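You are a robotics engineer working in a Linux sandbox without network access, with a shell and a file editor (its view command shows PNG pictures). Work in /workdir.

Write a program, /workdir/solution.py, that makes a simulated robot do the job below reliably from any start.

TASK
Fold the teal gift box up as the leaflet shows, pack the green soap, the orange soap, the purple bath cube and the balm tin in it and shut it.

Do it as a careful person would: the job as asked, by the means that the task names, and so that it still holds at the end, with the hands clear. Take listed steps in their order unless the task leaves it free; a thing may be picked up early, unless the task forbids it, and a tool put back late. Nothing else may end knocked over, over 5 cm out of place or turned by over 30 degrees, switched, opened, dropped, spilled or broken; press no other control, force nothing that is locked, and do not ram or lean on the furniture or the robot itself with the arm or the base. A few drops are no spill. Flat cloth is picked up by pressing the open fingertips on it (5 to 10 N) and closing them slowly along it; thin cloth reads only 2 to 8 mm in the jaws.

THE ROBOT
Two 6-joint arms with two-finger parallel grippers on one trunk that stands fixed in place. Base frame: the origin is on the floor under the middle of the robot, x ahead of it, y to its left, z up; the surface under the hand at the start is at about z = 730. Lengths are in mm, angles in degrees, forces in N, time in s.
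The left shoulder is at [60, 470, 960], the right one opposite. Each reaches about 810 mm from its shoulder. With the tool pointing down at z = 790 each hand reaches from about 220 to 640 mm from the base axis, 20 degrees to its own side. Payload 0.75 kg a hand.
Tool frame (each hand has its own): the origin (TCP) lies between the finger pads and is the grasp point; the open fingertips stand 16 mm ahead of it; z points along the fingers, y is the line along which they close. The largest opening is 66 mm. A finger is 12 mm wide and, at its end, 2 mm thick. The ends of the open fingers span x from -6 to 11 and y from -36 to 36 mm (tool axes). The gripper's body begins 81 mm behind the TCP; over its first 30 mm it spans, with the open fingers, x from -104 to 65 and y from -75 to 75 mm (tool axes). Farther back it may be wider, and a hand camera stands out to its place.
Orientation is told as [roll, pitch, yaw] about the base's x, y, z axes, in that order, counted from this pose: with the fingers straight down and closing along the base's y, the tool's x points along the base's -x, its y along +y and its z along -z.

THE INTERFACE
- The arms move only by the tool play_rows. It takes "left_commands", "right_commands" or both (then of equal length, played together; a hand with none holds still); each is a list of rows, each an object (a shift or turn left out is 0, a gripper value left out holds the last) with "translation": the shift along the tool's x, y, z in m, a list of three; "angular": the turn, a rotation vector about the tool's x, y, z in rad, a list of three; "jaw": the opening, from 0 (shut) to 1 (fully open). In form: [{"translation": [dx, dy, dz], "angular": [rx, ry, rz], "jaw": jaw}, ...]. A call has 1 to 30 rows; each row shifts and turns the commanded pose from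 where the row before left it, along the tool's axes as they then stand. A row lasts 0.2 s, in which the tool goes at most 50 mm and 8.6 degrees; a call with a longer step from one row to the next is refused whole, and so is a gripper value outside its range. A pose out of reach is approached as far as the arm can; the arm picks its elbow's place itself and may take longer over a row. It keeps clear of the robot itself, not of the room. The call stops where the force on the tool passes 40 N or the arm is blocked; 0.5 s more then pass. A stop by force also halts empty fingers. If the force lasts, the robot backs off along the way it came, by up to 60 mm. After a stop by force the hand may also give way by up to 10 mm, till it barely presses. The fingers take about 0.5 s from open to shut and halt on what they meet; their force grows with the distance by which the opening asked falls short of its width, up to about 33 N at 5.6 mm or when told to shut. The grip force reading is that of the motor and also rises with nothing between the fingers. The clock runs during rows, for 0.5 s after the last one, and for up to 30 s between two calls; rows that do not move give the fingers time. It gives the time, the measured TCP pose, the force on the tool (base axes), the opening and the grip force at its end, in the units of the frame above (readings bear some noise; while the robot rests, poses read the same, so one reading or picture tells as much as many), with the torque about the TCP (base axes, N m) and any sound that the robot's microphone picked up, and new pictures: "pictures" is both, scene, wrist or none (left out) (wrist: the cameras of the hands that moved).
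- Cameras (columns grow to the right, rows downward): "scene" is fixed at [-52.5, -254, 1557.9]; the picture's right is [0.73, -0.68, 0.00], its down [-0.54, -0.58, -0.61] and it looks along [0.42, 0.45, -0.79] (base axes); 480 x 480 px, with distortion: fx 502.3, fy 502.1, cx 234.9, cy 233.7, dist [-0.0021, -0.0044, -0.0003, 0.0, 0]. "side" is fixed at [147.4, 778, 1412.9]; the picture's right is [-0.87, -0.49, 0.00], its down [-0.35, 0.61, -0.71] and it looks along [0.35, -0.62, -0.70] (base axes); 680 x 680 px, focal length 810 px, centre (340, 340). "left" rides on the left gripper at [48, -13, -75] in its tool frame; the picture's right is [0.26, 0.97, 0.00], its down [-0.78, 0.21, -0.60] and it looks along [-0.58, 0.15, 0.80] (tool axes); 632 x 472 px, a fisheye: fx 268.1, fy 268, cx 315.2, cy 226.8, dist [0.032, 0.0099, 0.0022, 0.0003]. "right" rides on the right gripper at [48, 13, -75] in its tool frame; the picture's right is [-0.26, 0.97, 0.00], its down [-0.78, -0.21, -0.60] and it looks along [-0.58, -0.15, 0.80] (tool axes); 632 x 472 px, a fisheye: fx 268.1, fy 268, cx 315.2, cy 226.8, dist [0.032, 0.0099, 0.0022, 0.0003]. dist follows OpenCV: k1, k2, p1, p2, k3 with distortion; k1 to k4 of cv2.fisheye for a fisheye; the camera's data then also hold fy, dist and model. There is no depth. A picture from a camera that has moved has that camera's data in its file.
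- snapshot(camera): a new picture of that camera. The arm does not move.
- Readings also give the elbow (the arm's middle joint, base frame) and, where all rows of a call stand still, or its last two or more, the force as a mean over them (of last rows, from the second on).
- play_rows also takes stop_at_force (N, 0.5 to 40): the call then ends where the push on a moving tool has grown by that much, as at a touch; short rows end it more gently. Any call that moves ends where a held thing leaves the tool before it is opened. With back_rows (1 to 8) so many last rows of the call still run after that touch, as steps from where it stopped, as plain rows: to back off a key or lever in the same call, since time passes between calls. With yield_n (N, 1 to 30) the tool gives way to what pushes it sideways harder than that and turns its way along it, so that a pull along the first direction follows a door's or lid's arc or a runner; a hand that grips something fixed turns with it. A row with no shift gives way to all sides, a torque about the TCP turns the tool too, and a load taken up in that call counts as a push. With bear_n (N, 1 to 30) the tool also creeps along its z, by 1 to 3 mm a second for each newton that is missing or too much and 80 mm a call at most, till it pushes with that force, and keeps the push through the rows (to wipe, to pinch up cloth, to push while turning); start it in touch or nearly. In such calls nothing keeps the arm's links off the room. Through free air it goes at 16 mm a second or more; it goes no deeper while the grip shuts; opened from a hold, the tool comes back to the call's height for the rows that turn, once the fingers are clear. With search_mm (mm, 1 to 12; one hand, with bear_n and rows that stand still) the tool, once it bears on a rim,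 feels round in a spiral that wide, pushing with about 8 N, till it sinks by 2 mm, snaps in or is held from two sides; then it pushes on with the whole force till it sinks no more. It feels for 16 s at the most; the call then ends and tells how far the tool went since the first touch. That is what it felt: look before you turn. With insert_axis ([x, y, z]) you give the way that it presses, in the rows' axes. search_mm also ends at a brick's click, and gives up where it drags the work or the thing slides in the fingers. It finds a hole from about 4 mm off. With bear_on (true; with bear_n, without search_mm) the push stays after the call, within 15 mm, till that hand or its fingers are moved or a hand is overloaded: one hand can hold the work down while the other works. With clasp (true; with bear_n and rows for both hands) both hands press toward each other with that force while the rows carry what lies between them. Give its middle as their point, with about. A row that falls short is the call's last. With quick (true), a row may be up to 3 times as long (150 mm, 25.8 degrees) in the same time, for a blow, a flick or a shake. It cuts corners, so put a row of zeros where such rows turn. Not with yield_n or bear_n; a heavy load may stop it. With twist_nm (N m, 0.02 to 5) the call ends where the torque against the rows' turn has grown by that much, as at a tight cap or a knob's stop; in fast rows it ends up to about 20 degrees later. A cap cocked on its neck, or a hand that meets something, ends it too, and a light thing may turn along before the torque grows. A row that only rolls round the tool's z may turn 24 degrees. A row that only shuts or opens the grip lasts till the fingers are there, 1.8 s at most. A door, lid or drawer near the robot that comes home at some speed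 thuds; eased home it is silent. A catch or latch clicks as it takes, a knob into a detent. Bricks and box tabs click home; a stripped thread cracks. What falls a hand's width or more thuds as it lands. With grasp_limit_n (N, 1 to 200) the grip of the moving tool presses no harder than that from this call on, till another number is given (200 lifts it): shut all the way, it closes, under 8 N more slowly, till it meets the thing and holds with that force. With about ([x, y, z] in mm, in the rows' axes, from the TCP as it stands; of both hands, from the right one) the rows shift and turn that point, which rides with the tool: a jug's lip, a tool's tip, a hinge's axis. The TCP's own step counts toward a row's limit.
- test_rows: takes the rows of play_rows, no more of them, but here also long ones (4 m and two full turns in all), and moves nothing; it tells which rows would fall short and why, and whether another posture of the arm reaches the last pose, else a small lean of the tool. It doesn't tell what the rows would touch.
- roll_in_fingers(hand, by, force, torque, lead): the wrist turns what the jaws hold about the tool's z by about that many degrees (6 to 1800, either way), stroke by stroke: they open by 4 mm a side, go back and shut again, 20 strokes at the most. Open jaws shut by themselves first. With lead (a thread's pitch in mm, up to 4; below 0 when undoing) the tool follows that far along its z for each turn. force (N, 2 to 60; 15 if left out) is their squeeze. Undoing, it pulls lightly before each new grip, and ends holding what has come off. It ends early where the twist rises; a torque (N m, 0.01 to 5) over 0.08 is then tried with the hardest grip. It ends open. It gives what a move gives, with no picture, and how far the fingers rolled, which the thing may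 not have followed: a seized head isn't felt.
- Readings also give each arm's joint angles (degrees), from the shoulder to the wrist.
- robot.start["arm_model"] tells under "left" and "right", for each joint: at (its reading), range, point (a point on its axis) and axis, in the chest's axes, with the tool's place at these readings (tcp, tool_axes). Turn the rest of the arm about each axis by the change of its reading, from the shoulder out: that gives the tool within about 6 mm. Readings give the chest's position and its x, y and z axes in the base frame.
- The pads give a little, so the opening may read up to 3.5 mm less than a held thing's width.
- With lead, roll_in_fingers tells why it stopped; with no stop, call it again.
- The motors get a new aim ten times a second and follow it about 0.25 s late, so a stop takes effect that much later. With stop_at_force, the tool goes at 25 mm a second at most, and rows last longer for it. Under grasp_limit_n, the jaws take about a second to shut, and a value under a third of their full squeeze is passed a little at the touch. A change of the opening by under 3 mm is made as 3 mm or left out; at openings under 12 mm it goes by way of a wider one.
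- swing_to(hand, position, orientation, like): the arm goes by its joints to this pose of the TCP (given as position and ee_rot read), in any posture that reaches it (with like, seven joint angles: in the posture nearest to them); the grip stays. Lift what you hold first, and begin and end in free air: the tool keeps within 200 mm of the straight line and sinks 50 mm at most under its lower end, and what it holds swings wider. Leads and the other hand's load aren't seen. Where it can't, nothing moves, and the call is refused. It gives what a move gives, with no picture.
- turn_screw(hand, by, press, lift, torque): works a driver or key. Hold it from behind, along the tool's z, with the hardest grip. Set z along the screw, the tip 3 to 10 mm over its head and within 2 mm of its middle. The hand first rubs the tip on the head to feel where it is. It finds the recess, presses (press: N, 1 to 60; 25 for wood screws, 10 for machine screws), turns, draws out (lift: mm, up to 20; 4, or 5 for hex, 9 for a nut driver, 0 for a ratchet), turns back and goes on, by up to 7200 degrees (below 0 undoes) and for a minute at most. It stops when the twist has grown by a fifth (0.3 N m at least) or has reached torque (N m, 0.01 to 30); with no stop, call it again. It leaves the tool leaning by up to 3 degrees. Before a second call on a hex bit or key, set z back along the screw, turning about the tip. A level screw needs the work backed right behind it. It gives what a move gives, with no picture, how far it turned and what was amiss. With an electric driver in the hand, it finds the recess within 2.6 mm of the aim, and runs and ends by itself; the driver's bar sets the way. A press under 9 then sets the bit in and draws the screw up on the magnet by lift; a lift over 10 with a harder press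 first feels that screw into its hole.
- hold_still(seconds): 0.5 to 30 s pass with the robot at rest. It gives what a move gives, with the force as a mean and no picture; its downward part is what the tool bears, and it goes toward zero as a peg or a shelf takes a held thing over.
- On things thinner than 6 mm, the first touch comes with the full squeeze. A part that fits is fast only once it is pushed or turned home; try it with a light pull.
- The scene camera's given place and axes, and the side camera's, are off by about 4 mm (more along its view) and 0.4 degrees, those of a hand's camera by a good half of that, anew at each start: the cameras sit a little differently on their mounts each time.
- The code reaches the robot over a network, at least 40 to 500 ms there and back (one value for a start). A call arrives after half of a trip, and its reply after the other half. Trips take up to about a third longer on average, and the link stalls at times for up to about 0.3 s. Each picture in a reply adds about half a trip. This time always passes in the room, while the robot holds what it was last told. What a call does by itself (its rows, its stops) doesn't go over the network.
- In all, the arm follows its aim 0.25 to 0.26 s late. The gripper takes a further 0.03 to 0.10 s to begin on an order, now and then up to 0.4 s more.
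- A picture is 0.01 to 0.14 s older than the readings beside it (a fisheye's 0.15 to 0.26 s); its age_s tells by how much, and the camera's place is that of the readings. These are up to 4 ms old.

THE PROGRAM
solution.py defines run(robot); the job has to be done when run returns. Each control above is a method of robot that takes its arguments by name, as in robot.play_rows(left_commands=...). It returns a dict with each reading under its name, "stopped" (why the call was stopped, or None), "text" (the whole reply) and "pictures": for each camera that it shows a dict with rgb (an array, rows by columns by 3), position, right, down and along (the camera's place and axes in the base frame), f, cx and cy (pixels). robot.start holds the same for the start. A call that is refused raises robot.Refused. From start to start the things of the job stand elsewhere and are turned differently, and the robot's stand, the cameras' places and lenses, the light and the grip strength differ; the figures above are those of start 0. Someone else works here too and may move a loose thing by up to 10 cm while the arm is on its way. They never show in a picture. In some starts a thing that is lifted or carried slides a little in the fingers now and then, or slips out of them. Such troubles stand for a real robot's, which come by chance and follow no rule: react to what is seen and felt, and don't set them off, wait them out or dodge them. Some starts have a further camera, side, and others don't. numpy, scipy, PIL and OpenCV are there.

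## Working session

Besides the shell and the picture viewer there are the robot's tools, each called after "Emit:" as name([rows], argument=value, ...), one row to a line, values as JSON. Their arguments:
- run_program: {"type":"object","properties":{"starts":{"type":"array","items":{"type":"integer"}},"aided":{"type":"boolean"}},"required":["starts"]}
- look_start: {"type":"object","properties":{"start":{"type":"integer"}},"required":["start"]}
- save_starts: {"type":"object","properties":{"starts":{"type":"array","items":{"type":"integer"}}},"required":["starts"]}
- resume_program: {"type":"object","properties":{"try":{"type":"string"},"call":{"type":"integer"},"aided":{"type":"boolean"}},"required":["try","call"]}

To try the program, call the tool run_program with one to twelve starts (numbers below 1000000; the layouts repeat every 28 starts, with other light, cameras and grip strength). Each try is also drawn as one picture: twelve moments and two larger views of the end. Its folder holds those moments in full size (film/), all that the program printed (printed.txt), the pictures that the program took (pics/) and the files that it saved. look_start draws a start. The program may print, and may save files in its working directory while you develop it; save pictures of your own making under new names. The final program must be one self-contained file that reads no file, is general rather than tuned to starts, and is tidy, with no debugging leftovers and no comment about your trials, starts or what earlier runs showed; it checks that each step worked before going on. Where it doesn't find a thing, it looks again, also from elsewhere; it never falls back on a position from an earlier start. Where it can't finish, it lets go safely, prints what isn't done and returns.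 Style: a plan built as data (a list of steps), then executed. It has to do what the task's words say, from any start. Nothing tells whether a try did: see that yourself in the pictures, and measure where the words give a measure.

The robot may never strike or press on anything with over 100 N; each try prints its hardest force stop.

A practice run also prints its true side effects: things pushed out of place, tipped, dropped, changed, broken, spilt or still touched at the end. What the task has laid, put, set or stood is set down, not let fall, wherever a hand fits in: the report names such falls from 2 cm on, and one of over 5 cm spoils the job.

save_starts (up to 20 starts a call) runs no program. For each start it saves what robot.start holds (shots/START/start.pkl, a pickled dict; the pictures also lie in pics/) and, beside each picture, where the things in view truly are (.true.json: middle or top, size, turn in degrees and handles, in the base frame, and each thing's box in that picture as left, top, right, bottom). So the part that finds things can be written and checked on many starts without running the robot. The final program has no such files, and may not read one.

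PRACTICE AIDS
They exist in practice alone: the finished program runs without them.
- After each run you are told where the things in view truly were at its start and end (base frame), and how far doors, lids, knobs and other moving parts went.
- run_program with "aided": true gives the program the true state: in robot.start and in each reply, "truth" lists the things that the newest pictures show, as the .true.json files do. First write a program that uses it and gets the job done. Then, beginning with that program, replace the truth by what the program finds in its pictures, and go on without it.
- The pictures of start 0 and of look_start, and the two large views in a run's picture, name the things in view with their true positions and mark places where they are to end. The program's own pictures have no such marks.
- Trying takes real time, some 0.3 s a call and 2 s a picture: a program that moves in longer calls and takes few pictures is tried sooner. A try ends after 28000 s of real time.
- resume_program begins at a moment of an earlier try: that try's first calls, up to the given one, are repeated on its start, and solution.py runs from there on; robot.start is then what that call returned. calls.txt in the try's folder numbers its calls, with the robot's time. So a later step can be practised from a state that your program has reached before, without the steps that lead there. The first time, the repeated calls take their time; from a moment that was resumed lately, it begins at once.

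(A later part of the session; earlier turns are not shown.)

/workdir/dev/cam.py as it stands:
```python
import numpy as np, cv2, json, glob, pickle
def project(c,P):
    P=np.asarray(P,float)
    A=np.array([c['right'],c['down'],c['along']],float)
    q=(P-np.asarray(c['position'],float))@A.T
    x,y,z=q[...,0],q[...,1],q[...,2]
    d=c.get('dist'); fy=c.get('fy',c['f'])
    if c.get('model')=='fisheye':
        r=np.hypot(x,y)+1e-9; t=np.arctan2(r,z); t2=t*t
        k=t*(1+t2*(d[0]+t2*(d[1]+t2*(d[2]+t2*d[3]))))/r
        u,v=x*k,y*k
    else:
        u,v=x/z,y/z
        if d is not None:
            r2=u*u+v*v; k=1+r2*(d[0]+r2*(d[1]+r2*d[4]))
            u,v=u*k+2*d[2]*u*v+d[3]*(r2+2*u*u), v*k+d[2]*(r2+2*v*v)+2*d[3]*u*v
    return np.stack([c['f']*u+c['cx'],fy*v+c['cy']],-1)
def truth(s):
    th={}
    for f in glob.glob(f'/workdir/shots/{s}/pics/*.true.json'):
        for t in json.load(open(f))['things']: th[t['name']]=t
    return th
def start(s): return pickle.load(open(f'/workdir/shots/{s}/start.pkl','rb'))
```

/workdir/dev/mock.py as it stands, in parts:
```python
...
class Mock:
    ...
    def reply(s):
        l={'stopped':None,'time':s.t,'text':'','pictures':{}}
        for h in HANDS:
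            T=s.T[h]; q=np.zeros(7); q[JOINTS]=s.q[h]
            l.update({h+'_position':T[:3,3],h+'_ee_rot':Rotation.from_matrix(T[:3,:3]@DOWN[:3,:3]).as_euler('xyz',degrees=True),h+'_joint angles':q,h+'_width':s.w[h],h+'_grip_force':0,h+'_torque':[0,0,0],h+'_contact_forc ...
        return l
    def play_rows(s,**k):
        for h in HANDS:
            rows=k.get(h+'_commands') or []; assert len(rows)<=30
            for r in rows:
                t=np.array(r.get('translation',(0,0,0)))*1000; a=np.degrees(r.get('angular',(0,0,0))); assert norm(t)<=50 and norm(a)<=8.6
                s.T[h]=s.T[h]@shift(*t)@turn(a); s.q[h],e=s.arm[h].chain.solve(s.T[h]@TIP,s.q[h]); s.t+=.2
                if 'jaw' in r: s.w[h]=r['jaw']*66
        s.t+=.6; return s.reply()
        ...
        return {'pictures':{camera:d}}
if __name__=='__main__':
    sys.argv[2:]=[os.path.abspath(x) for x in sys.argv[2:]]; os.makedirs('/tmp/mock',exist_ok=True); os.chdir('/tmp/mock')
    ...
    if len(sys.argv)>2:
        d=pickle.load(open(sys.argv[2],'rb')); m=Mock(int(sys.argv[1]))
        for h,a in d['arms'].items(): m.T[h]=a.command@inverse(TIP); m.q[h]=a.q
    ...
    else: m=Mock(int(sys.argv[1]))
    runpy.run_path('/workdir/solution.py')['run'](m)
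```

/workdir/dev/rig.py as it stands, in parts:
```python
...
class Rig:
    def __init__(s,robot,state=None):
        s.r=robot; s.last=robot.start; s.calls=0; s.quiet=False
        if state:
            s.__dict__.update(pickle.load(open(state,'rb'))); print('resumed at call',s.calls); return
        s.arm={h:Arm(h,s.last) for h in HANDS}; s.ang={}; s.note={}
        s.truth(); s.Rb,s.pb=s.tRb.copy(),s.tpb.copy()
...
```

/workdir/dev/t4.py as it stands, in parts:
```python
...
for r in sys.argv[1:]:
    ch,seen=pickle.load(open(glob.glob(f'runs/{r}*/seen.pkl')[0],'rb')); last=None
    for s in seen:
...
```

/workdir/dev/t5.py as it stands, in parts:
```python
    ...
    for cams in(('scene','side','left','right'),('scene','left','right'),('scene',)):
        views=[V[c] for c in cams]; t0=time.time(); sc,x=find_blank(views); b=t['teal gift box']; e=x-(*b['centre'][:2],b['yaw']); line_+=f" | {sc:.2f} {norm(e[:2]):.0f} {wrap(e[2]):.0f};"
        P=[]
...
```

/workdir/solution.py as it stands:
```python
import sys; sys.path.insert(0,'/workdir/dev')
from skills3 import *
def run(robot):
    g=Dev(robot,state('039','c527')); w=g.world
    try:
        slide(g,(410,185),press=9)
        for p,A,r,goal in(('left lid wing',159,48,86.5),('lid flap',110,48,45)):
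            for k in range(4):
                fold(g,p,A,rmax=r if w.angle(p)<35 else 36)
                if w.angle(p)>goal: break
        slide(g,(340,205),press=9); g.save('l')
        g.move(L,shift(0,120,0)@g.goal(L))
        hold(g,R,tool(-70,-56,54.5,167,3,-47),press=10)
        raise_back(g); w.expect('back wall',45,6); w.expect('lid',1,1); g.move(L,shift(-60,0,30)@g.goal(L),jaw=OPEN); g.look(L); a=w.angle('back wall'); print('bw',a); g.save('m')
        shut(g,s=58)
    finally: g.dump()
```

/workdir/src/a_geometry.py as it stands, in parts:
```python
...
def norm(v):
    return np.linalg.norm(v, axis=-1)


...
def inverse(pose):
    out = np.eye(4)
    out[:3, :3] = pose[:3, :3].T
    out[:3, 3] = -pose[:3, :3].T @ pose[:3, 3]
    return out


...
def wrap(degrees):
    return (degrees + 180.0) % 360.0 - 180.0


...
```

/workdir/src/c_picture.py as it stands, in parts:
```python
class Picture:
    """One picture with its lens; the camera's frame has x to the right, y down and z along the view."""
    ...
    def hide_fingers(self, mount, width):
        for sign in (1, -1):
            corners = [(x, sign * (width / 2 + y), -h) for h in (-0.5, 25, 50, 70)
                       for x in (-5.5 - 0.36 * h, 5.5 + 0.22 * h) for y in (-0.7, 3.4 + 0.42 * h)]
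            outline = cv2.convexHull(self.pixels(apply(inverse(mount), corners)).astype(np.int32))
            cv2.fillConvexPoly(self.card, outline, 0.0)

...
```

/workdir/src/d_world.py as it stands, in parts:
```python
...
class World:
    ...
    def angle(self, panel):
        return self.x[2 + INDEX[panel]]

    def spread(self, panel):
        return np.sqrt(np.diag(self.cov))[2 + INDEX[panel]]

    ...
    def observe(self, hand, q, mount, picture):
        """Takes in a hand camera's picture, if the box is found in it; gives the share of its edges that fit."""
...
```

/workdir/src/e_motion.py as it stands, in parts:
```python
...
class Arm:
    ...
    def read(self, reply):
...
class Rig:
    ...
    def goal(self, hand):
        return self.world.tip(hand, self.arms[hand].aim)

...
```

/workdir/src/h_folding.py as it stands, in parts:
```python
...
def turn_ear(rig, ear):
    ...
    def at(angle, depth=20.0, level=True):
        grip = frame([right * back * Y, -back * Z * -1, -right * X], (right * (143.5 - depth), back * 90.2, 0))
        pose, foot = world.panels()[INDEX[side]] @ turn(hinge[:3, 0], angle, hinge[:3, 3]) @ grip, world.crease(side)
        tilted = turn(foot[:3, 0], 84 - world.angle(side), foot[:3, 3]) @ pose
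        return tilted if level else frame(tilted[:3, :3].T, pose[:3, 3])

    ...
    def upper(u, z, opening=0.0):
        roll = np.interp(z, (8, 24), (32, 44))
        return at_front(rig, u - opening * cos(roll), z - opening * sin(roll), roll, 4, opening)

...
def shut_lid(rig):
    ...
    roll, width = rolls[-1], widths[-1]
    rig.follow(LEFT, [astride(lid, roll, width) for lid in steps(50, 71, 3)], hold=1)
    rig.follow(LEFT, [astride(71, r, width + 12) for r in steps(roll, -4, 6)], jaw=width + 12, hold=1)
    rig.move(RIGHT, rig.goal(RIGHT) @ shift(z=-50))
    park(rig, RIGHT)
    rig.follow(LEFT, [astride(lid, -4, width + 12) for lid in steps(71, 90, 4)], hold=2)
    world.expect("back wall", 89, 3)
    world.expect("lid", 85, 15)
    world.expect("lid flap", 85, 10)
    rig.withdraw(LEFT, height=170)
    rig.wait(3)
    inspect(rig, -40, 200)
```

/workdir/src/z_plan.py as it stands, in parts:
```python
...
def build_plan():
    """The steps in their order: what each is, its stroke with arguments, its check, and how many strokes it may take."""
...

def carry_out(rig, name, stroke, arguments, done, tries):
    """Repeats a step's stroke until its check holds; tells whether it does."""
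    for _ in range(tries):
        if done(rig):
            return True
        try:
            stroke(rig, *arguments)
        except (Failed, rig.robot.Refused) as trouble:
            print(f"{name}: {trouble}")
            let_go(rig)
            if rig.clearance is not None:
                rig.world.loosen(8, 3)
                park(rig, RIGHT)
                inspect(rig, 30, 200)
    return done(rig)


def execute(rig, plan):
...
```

```bash
cd /workdir; cat dev/skills1.py; echo -----; cat dev/skills0.py
```

```text
from skills0 import *
R='right'
def tool(x,y,z,yaw=0,lx=0,ly=0): return shift(x,y,z)@turn((-ly,lx,0))@turn(Z,yaw)@DOWN
def recalibrate(g):
    g.world=w=World(g.world.chains); g.call('snapshot',camera='side'); g.place_from_truth()
    for n in NAMES[1:]: w.expect(n,g.true.get(n,0),.2)
    for p in(tool(0,0,170,90),tool(-30,0,130,0,0,-15),tool(10,40,130,-90,0,15)):
        g.travel(L,w.box()@p,height=TABLE+130); g.look(L)
def slide(g,to,at=(0,0),press=7,h=L):
    w=g.world
    for k in range(3):
        move=vec(*to,0)-w.box()[:3,3]*(1,1,0)
        if norm(move)<8: return
        P=tool(*at,.75,90); g.travel(h,w.box()@shift(z=70)@P,jaw=0,height=TABLE+100); T=w.box()@P
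        g.move(h,shift(z=8)@T); g.move(h,T,step=4,push=(0,0,-press),hold=1); T0=g.tip(h)
        g.move(h,shift(*move*(1+4/norm(move)))@T,step=12,push=(0,0,-press),hold=1); d=g.tip(h)[:2,3]-T0[:2,3]
        g.move(h,shift(z=12)@g.goal(h)); g.move(h,shift(z=130)@g.goal(h),jaw=OPEN); w.x[:2]+=d; w.loosen(6,3); g.look(h); print('slide',to,w.x[:3],g.angles())
def hold(g,h,P,press=15,above=30,height=TABLE+100):
    w=g.world; g.travel(h,w.box()@shift(z=above)@P,jaw=OPEN,height=height); g.look(h); g.stay(h,jaw=0,hold=0)
    g.move(h,w.box()@shift(z=8)@P,jaw=0,hold=1); g.move(h,w.box()@P,step=4,push=(0,0,-press),hold=2); g.say('hold',h,None,None)
def let_go(g,h,up=90):
    g.move(h,shift(z=4)@g.goal(h),step=2); g.move(h,shift(z=up)@g.goal(h))
def pause(g,t):
    while t>0: g.call('hold_still',seconds=min(30,t)); t-=30
def ear(g,panel,to=135,r=33,depth=20,trace=False,wait=0):
    w=g.world; sx=1 if panel.startswith('right') else -1; sy=1 if 'back' in panel else -1
    side=panel.split()[0]+' side'; th=w.angle(panel)
    def at(a,d=depth):
        S=w.panels()[INDEX[side]]; C=CREASE[INDEX[panel]]
        P=frame([(0,sx*sy,0),np.cross((-sx,0,0),(0,sx*sy,0)),(-sx,0,0)],(sx*(143.5-d),sy*(57.2+r),0))
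        T=S@turn(C[:3,0],a,C[:3,3])@P; up=w.crease(side); U=turn(up[:3,0],84-w.angle(side),up[:3,3])@T
        if a==th: U[:3,3]=T[:3,3]
        return U
    g.travel(L,at(th,-25),jaw=26,height=TABLE+85); g.look(L); g.move(L,at(th,-5)); g.settle(L,lambda:at(th),within=2,looks=0)
    g.stay(L,jaw=0,hold=0); g.say('pinched',L,None,'side' if trace else None)
    for a0,a1 in((th,40),(40,90),(90,to)) if trace else ((th,to),):
        g.follow(L,[at(a) for a in steps(a0,a1,7)],hold=1); g.say(f'{panel} {a1}',L)
    pause(g,wait); rest=.55*to-2+(8 if wait else 0)
    g.follow(L,[at(a) for a in steps(to,rest,8)]); g.stay(L,jaw=22,hold=0); g.move(L,at(rest,-30)); g.say('let go',L)
def bend_inner(g,alpha=42,psi=143,s=0):
    w=g.world; F=w.crease('front wall'); I=lambda:w.panels()[INDEX['inner wall']]
    E=apply(inverse(F)@I(),(0,-171.5,0)); th=sum(w.angle(p) for p in('front wall','wall top','inner wall'))
    ye,ze=E[1:]; z0=max(3,ze-22); yi=ye-(ze-z0)/np.tan(np.radians(th)); lo,hi=yi-7,ye+7; op=hi-lo; mid=(lo+hi)/2; depth=ze-z0
    flip=pick_flip(g,L,F,lambda f:[over(s,50,40,a,f) for a in(0,25,50)])
    g.travel(L,F@over(s,mid,ze+25,0,flip),jaw=op); g.look(L)
    g.settle(L,lambda:w.crease('front wall')@over(s,mid,z0,0,flip),within=2); F=w.crease('front wall'); path=[];jaws=[]
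    def point(p,r):
        a=np.interp(p,(th,90,psi),(w.angle('front wall'),alpha*.55,alpha)); return polar(53.9,a)+polar(4.9,(a+p)/2)+polar(r,p)
    for a in steps(th,85,6):
        e=point(a,53); gap=depth/np.tan(np.radians(a)); path.append(F@over(s,e[1]-gap/2,e[2]-depth,0,flip)); jaws.append(max(0,gap-3))
    g.follow(L,[F@over(s,(ye+yi)/2,z0,0,flip)],jaw=max(0,ye-yi-3),hold=1,grasp_limit_n=200)
    P=lambda p:F@over(s,*point(p,52-depth)[1:],p-90,flip)
    g.follow(L,path+[P(90)]*2,jaw=jaws+[0,0]); g.say('pinched',L,F)
    g.follow(L,[P(p) for p in steps(90,psi,5)],push=(0,0,-2)); g.say('bent',L,F)
    g.follow(L,[P(p) for p in steps(psi,90,8)]); g.stay(L,jaw=40,hold=1); g.move(L,shift(z=70)@g.goal(L),jaw=OPEN)
    refresh(g,L,['front wall','wall top','inner wall'],F)
def front(g,s,u,z,roll,lx=0,wd=0): return g.world.box()@tool(s,u-59.6,z,0,lx,-roll)@shift(0,wd/2,0)
def lift_front(g,s=-25,to=62,lx=2):
    w=g.world
    def at(a,psi,rho=33):
        p=polar(53.9,a)+polar(4.9,a+3)+polar(rho,psi); return front(g,s,-p[1],p[2],90-psi,lx)
    g.travel(R,at(0,55,90),jaw=64,height=TABLE+100); g.look(R); g.move(R,at(0,55,55)); g.settle(R,lambda:at(0,55),within=2.5,looks=0)
    g.stay(R,jaw=0,hold=0); g.say('pinched',R)
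    g.follow(R,[at(a,55+a*.12) for a in steps(0,to,7)],push=(0,0,3),hold=1); pause(g,4); g.say('lifted',R)
    g.follow(R,[at(a,55+a*.12) for a in steps(to,30,8)]); g.stay(R,jaw=30,hold=0); g.move(R,at(30,58.6,80),jaw=OPEN); g.look(R); g.say('let go',R)
def roll_front(g,s=-25,roll=36,lx=2):
    w=g.world; a0=w.angle('front wall'); Fy=w.box()[:3,1]
    at=lambda u,z,wd=0,r=roll,l=lx:front(g,s,u,z,r,l,wd)
    apex=lambda a:(-54*np.cos(np.radians(a)),54*np.sin(np.radians(a)))
    u0,z0=apex(a0); z0=max(z0-8,12)
    g.move(R,at(u0-50,95),jaw=0); g.settle(R,lambda:at(u0-42,z0),within=2.5,looks=0); g.say('before',R)
    path=[at(apex(a)[0]-3,max(z0,apex(a)[1]-10)) for a in steps(a0,88,8)]
    g.follow(R,line(g.goal(R),path[0],8)+path[1:4],push=1.5*Fy); g.say('half',R)
    g.follow(R,path[4:],push=3*Fy); g.say('up',R)
    ws=[0,0,8,16,24,32]
    g.follow(R,[at(u,43,x) for u,x in zip((-10,-17,-17,-17,-17,-17),ws)],jaw=ws,push=2*Fy); g.say('opened',R)
    g.follow(R,[at(u,43,32) for u in(-13,-9,-5,-1)],push=4*Fy); g.say('over',R)
    g.follow(R,[at(-1,z,32) for z in(39,35,31)],push=3*Fy-2*Z); g.say('down1',R)
    g.follow(R,[at(-1,z,x) for z,x in((28,28),(24,24),(21,24))],jaw=[28,24,24],push=1*Fy-3*Z); g.say('down2',R)
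    g.save('h')
def finish_front(g,s=-25,roll=36,lx=2,pull=75):
    w=g.world; B=w.box(); let_go(g,L,100); g.say('left gone',R)
    at=lambda u,z,wd=0,r=roll,l=lx:front(g,s,u,z,r,l,wd)
    g.follow(R,[at(-1-pull*k,21,24) for k in steps(0,1,.15)],push=-2*Z); g.say('pulled',R)
    w.x[:2]-=pull*B[:2,1]
    g.follow(R,[at(-1,21,24-6*k,roll*(1-k),lx-30*k) for k in steps(0,1,.14)],jaw=list(24-6*steps(0,1,.14)),push=-2*Z); g.say('upright',R)
    g.follow(R,[at(-1,21,x,0,lx-30) for x in(12,7,7)],jaw=[12,0,0],hold=1); g.say('closed',R)
-----
from lib import *
L='left'
LENGTH={n:max(apply(inverse(CREASE[INDEX[n]]),(x,y,0))[1] for x,y in PANELS[n][3]) for n in NAMES}
LENGTH['inner wall']=53.1
def over(s,y,z,tilt=0,flip=0,pitch=0): return shift(s,y,z)@turn(X,tilt)@turn(Y,pitch)@turn(Z,180*flip)@DOWN
def inner_at(s,y,z,w,tilt=0,flip=0,pitch=0): return shift(s,y,z)@turn(X,tilt)@shift(0,w/2,0)@turn(Y,pitch)@turn(Z,180*flip)@DOWN
def pick_flip(g,h,F,poses):
    best=[]
    for flip in(0,1):
        qs=g.postures(h,[F@p for p in poses(flip)])
        if qs is not None: best.append((np.abs(qs[0]-g.arms[h].aim).sum()+np.abs(qs[0][5])*.5,flip))
    if not best: raise Failed('no flip')
    return min(best)[1]
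def refresh(g,h,panels,F=None,tag="released"):
    panels=NAMES
    w=g.world; w.loosen(6,2); g.call('snapshot',camera='side')
    for p in panels:
        if p in g.fresh: w.expect(p,g.fresh[p],.2)
    g.look(h); g.say(tag,h,F,None)
def lever(g,panel,roll,s=0,length=None,press=22,squeeze=7,back=8,flip=None,h=L,trace=False,top=None):
    w=g.world; th=w.angle(panel)+(w.angle("wall top")*1.1 if panel=="inner wall" else 0); Ln=length or LENGTH[panel]; crease=lambda:w.crease(panel) if panel!="inner wall" else w.box()@CREASE[INDEX[panel]]
    ye=Ln*np.cos(np.radians(th)); ze=Ln*np.sin(np.radians(th)); flat=ze<2
    tilt=-1.5 if flat else min(2.5,-1.5+(ze-2)*.6)
    touch=ye+back-.095*ze; op=min(OPEN,touch+(4.5 if flat else 7))
    if flip is None: flip=pick_flip(g,h,crease(),lambda f:[inner_at(s,-back,0,op,a,f) for a in(0,roll/2,roll)])
    sg=1 if flip else -1
    g.travel(h,crease()@inner_at(s,-back,(top or ze)+20,op,tilt,flip),jaw=op); g.look(h)
    ok=g.settle(h,lambda:crease()@inner_at(s,-back,6,op,tilt,flip),within=1.3)
    F=crease()
    if trace or not ok: g.say(f'{panel} above {ok} flip{flip}',h,F,None)
    P=inner_at(s,-back,.75,op,tilt,flip); pu=dict(push=(0,0,-14 if flat else -press),finger=0 if flat else sg*op/2)
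    g.move(h,F@P,step=2,hold=1,**pu)
    g.stay(h,jaw=touch-4,hold=0,grasp_limit_n=18 if flat else 10,**pu)
    g.say('squeezed',h,F,'side' if trace else None)
    c=vec(0,-back+(op-g.arms[h].width)/2,.75)
    for a0,a1 in((0,roll/4),(roll/4,roll/2),(roll/2,roll)) if trace else ((0,roll),):
        ok=g.follow(h,[F@turn(X,a,c)@P for a in steps(a0,a1,4)],push=(0,0,-press),finger=sg*touch/2,jaw=touch-20,grasp_limit_n=squeeze); g.say(f'rolled {a1}',h,F)
        if not ok: break
    Q=inverse(F)@g.goal(h)
    g.follow(h,[F@turn(X,-8,c)@Q,F@turn(X,-16,c)@Q]*1,jaw=OPEN,grasp_limit_n=200); Q=inverse(F)@g.goal(h)
    g.move(h,F@shift(0,-5,ze+40)@Q); refresh(g,h,[panel],F)
def polar(r,a): return r*vec(0,np.cos(np.radians(a)),np.sin(np.radians(a)))
def outer_at(s,p,w,tilt=0,flip=0): return shift(s,p[1],p[2])@turn(X,tilt)@shift(0,-w/2,0)@turn(Z,180*flip)@DOWN
def flatten(g,panel,to,s=0,flip=None,h=L,trace=False,hand_over=132):
    w=g.world; th=w.angle(panel); Ln=LENGTH[panel]
    ye=Ln*np.cos(np.radians(th)); ze=Ln*np.sin(np.radians(th)); z0=max(3,ze-22)
    yi=z0/np.tan(np.radians(th)); lo,hi=min(yi,ye)-7,max(yi,ye)+7; op=max(hi-lo,24); mid=(lo+hi)/2
    depth=ze-z0; tilt=hand_over-90+2
    if flip is None: flip=pick_flip(g,h,w.crease(panel),lambda f:[turn(X,a)@over(s,0,35,0,f) for a in(0,tilt/2,tilt)])
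    sg=1 if flip else -1
    g.travel(h,w.crease(panel)@over(s,mid,ze+25,0,flip),jaw=op); g.look(h)
    ok=g.settle(h,lambda:w.crease(panel)@over(s,mid,z0,0,flip),within=2)
    F=w.crease(panel); path=[];jaws=[]
    for a in steps(th,85,6):
        e=polar(Ln,a); gap=depth/np.tan(np.radians(a))
        path.append(F@over(s,e[1]-gap/2,e[2]-depth,0,flip)); jaws.append(max(0,gap-3))
    g.follow(h,[F@over(s,(ye+yi)/2,z0,0,flip)],jaw=max(0,ye-yi-3),hold=1,grasp_limit_n=200)
    rho=Ln-depth-1; P=over(s,0,rho,0,flip)
    g.follow(h,path+[F@P]*2,jaw=jaws+[0,0])
    if trace: g.say('pinched',h,F)
    g.follow(h,[F@turn(X,a)@P for a in steps(0,tilt,5)],push=(0,0,-4))
    if trace: g.say('bent',h,F)
    def at(a): return polar(rho,a)+polar(1,a-90)
    gap=Ln-rho+9
    g.follow(h,[F@outer_at(s,at(hand_over),x,tilt,flip) for x in(6,12,18)],jaw=[12,18,18],push=(0,0,-5),finger=-sg*9)
    if trace: g.say('opened',h,F)
    k=7; ws=np.linspace(18,gap,k)
    g.follow(h,[F@outer_at(s,at(a),x,t,flip) for a,x,t in zip(np.linspace(hand_over,150,k),ws,np.linspace(tilt,0,k+1)[1:])],jaw=list(ws),push=(0,0,-6),finger=-sg*gap/2)
    if trace: g.say('upright',h,F)
    g.follow(h,[F@outer_at(s,at(a),gap,0,flip) for a in steps(150,to,5)],push=(0,0,-7),finger=-sg*gap/2,hold=2); g.say('flat',h,F)
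    g.follow(h,[F@outer_at(s,at(a),gap,0,flip) for a in steps(to,125,10)]+[F@outer_at(s,at(115)+Y*k*8,gap+k*8,0,flip) for k in(1,2,3)],jaw=[gap]*len(steps(to,125,10))+[gap+k*8 for k in(1,2,3)])
    g.move(h,shift(z=50)@g.goal(h),jaw=OPEN); refresh(g,h,[panel],F)
def drag(g,at,yaw,move,spin,press=12,h=L):
    w=g.world; P=shift(*at,0)@turn(Z,yaw)@DOWN
    g.travel(h,w.box()@shift(z=25)@P,jaw=OPEN); g.look(h); B=w.box(); T=B@shift(z=.75)@P
    g.move(h,T,step=6,push=(0,0,-press),hold=1)
    B1=displaced(B,(*move,0),(0,0,spin)); g.follow(h,[b@shift(z=.75)@P for b in line(B,B1,12,3)],push=(0,0,-press),hold=1)
    M=g.tip(h)@inverse(T)@B; g.move(h,shift(z=50)@g.goal(h)); w.x[:3]=M[0,3],M[1,3],np.degrees(np.arctan2(M[1,0],M[0,0])); x=w.x[:3].copy()
    w.loosen(12,8); n=g.look(h); print('drag',at,'wanted',B1[:2,3],np.degrees(np.arctan2(B1[1,0],B1[0,0])).round(1),'hand',x,'seen',w.x[:3],n,g.angles())
def begin(g):
    g.place_from_truth(); w=g.world
    b=g.arms['right']; q=b.q.copy(); q[0]-=25; g.play('right',g.sweep('right',b.q,q))
    for p,yaw,t in(((0,40,170),90,0),((-30,0,120),0,15),((30,100,120),-90,-15)):
        g.travel(L,w.box()@shift(*p)@turn(Z,yaw)@turn(X,t)@DOWN); g.look(L)
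```

```bash
cd /workdir; mkdir -p dev/old; mv dev/skills?.py dev/hull.py dev/lib.py dev/mock.py dev/t?.py dev/old/; sed -i 's/-back \* Z \* -1/-back * Z/' src/h_folding.py
cat > dev/tail.py <<'E'


# ---- development harness ----
import pickle, sys, os, traceback
np.set_printoptions(precision=1, suppress=True, linewidth=250)
SHORT = {n: ''.join(w[0] for w in n.split()) for n in NAMES}; SHORT.update({'lid': 'lid', 'lid flap': 'flap'})
PLUMBING = {'call', 'play', 'follow', 'move', 'stay', 'picture', 'view', 'look', 'note', 'where', '<lambda>', '<listcomp>', 'carry_out', 'execute', 'run', '<module>', 'wrapped', 'dev_carry_out'}


def where():
    f, out = sys._getframe(), []
    while f and f.f_code.co_name != 'run':
        if f.f_code.co_name not in PLUMBING: out.append((f.f_code.co_name, f.f_lineno))
        f = f.f_back
    return '>'.join(n for n, _ in out[::-1][-3:]) + (f':{out[0][1]}' if out else '')


def rel(g, T):
    M = inverse(g.world.box()) @ T
    return f"{M[:3,3].round(0).astype(int)}{Rotation.from_matrix(M[:3,:3]@DOWN[:3,:3].T).as_euler('xyz',degrees=True).round(0).astype(int)}"


class Dev(Rig):
    def __init__(s, robot, state=None):
        s.trace = open('trace.txt', 'w', buffering=1); s.seen = []; s.robot = robot
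        if state:
            s.__dict__.update(pickle.load(open(state, 'rb'))); s.note('resumed', state); return
        s.calls = 0; s.true = {}; s.fresh = {}; s.time = 0; s.step = 0; s.offset = None
        Rig.__init__(s, robot); s.take(robot.start)

    def note(s, *a): print(s.calls, f't{s.time:.0f}', *a, file=s.trace)

    def take(s, l):
        s.fresh = {}
        for t in l.get('truth') or []:
            if t['name'] == 'teal gift box': s.fresh['box'] = (t['centre'], t['yaw'], t['tilt'])
            elif 'now' in t: s.fresh[t['name'][14:]] = t['now']
            elif 'centre' in t: s.fresh[t['name']] = (t['centre'], t['yaw'], t['tilt'])
        s.true.update(s.fresh)

    def believed(s):
        w = s.world
        return ' '.join(f"{SHORT[n]}={w.angle(n):.0f}" + (f"/{s.fresh[n]:.0f}" if n in s.fresh and abs(s.fresh[n] - w.angle(n)) > 1.5 else '') + (f"~{w.spread(n):.0f}" if w.spread(n) > 2.5 else '')
                        for n in NAMES[1:] if abs(w.angle(n)) > 2 or abs(s.fresh.get(n, 0)) > 2) + " @%.0f %.0f %.0f" % (*w.x[:2], wrap(w.x[2]))

    def call(s, control, **k):
        l = Rig.call(s, control, **k); s.calls += 1; s.time = l.get('time', s.time) or s.time
        if l.get('pictures'): s.take(l); s.shot = list(l['pictures'].values())[0]
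        odd = {k: v for k, v in l.items() if 'reach' in k or 'short' in k or 'sound' in k or 'heard' in k}
        for h, a in s.arms.items():
            if h + '_commands' in k:
                R = s.world.box()[:3, :3]
                s.note(h[0].upper(), where(), len(k[h + '_commands']), rel(s, s.tip(h)), f"e{((s.tip(h)-s.goal(h))[:3,3]@R).round(0).astype(int)} F{(a.force@R).round(0).astype(int)} w{a.width}",
                       *(['!!', str(l['stopped'])[:110], odd] if l.get('stopped') or odd else []))
        if control == 'hold_still' and FILM and 'side' in s.robot.start['pictures']: s.call('snapshot', camera='side'); s.note('   film', where(), s.believed())
        return l

    def picture(s, hand):
        p = Rig.picture(s, hand); a = s.arms[hand]
        s.seen.append(dict(call=s.calls, hand=hand, q=a.q.copy(), mount=a.mount, data={k: v for k, v in s.shot.items() if k != 'rgb'}, x=s.world.x.copy(), cov=s.world.cov.copy(),
                           looks=dict(s.world.looks), true=dict(s.true), fresh=dict(s.fresh), width=a.width, where=where()))
        return p

    def look(s, hand):
        arm, w = s.arms[hand], s.world; picture = s.picture(hand); before = w.x[:3].copy()
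        share = w.observe(hand, arm.q, arm.mount, picture); s.seen[-1].update(post=w.x.copy(), share=share); text = ''
        if 'box' in s.fresh:
            c, yaw, tilt = s.fresh['box']; d = w.x[:3] - (c[0], c[1], yaw); d[2] = wrap(d[2]); text = f' err{d}' + (f' TILT{tilt}' if tilt > 1 else '')
            wrong = [n for n in NAMES[1:] if n in s.fresh and abs(s.fresh[n] - w.angle(n)) > 6 + 2 * w.spread(n)]
            if share >= FOUND and (wrong or s.offset is not None and norm((d - s.offset) * (1, 1, 2)) > 7): text += ' MISS'
            if share >= FOUND: s.offset = d if s.offset is None else .7 * s.offset + .3 * d
        s.note('   look', hand[0], where(), f'{share:.2f}', 'LOST' if share < FOUND else '', s.believed(), f'moved{w.x[:3]-before}' + text)
        return (picture, s.tip(hand) @ arm.mount) if share >= FOUND else None

    def save(s):
        pickle.dump({k: v for k, v in s.__dict__.items() if k not in ('robot', 'seen', 'trace', 'shot')}, open(f'state_{s.calls}.pkl', 'wb'))

    def dump(s): pickle.dump((s.world.chains, s.seen), open('seen.pkl', 'wb'))


def run(robot):
    g = Dev(robot, STATE); plan = build_plan()

    def wrap_stroke(number, name, stroke):
        def wrapped(rig, *a):
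            rig.step = number; rig.save(); rig.dump(); rig.note('##', name, '|', rig.believed())
            if rig.time > LIMIT: raise SystemExit
            try: stroke(rig, *a)
            except (Failed, robot.Refused) as e: rig.note('FAILED', repr(e), [f.name + ':' + str(f.lineno) for f in traceback.extract_tb(e.__traceback__)][1:]); raise
        return wrapped
    try: execute(g, [(name, wrap_stroke(i, name, stroke), *rest) for i, (name, stroke, *rest) in enumerate(plan)][g.step:UNTIL])
    except SystemExit: print('time limit')
    except Exception: print(traceback.format_exc()[-900:])
    finally: g.note('## end', g.believed()); g.step = UNTIL or g.step; g.save(); g.dump()
E
cat > dev/build.py <<'E'
"""build.py [final] [state=RUN:CALL] [until=N] [limit=S] [film=0]"""
import sys, glob
def source(): return '\n\n'.join(open(f).read() for f in sorted(glob.glob('/workdir/src/[a-z]_*.py')))
def build(args):
    o = dict(a.split('=') for a in args if '=' in a); text = source()
    if 'final' not in args:
        state = None
        if 'state' in o:
            run, call = o['state'].split(':'); state = glob.glob(f'/workdir/runs/{run}*/state_{call}.pkl')[0]
        text += f"\n\nSTATE, UNTIL, LIMIT, FILM = {state!r}, {o.get('until')}, {o.get('limit', 2600)}, {o.get('film', 1)}\n" + open('/workdir/dev/tail.py').read().replace('pickle.load(', 'Loader(').replace("'rb')));", "'rb')).load());") + '''

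class Loader(pickle.Unpickler):
    def find_class(s, module, name): return globals()[name] if name in ('Arm', 'Chain', 'World') else super().find_class(module, name)
'''
    return text
if __name__ == '__main__': open('/workdir/solution.py', 'w').write(build(sys.argv[1:]))
E
cat > dev/lib.py <<'E'
"""the dev build in one namespace, for offline use"""
import sys, glob
sys.path.insert(0, '/workdir/dev')
from build import build
open('/tmp/built.py', 'w').write(build(['film=0']))
exec(compile(open('/tmp/built.py').read(), '/tmp/built.py', 'exec'), globals())
def load(path): return Loader(open(path, 'rb')).load()
def rundir(run): return sorted(glob.glob(f'/workdir/runs/{run}*'))[-1]
def picture_of(run, s):
    d = dict(s['data']); d['rgb'] = cv2.imread(f"{rundir(run)}/pics/{s['call']:03d}_{s['hand']}.png")[..., ::-1]
    p = Picture(d); p.hide_fingers(s['mount'], s['width']); return p
E
ls runs/040*/pics | head -5;  ls runs/040*/pics | tail -3; head -3 runs/040*/calls.txt; ls runs/003*/pics | head; head -8 runs/003*/calls.txt; grep -l "__module__" dev/*.py
```

```text
596_left.json
596_left.png
603_left.json
603_left.png
610_left.json
746_side.png
749_side.json
749_side.png
1 1.7 s play_rows
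2 5.6 s play_rows
3 6.0 s snapshot
000_left.json
000_left.png
000_right.json
000_right.png
000_scene.json
000_scene.png
000_side.json
000_side.png
001_left.json
001_left.png
1 1.9 s play_rows
2 3.7 s play_rows
3 5.4 s play_rows
4 6.8 s play_rows
5 9.4 s play_rows
6 11.7 s play_rows
7 11.9 s snapshot
8 14.5 s play_rows
```

```bash
cd /workdir; ls runs/003*/pics | grep png | tr '\n' ' '; echo; grep -c . runs/003*/calls.txt; grep snapshot runs/003*/calls.txt | cut -d' ' -f1 | tr '\n' ' '; echo; ls runs/040*/pics | grep png | tr '\n' ' '; echo;  grep snapshot runs/040*/calls.txt | cut -d' ' -f1 | tail -60 | tr '\n' ' '; cat runs/040*/pics/596_left.json; df -h /workdir /tmp | tail -2; du -sh runs
```

```text
000_left.png 000_right.png 000_scene.png 000_side.png 001_left.png 001_scene.png 002_left.png 003_left.png 004_left.png 005_left.png 007_left.png 007_scene.png 008_side.png 009_left.png 
11
7 
596_left.png 603_left.png 610_left.png 612_left.png 614_left.png 622_side.png 626_side.png 627_left.png 629_left.png 631_left.png 634_side.png 639_side.png 640_left.png 642_left.png 644_left.png 650_side.png 653_side.png 658_side.png 659_left.png 661_left.png 663_left.png 668_side.png 673_side.png 674_left.png 676_left.png 678_left.png 685_side.png 690_side.png 691_left.png 698_left.png 701_right.png 706_left.png 710_side.png 712_side.png 714_side.png 721_side.png 723_left.png 726_side.png 728_side.png 730_side.png 732_side.png 734_side.png 736_side.png 738_side.png 741_side.png 743_side.png 746_side.png 749_side.png 
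494 496 498 501 503 508 509 511 513 519 521 526 527 534 541 543 545 552 556 557 559 561 564 569 570 572 574 580 582 587 588 590 592 597 602 603 605 607 614 618 619 626 629 634 638 640 642 648 650 653 655 657 659 661 663 665 668 670 673 675 {"position": [408.9, 383.5, 902.2], "right": [0.8984, 0.2099, 0.3857], "down": [0.0454, -0.9179, 0.3942], "along": [0.4368, -0.3367, -0.8342], "f": 268.1, "cx": 315.2, "cy": 226.8, "fy": 268.0, "dist": [0.032, 0.0099, 0.0022, 0.0003], "model": "fisheye", "age_s": 0.209}/dev/vda        252G  2.7G   79G   4% /
/dev/vda        252G  2.7G   79G   4% /
1.1G	runs
```

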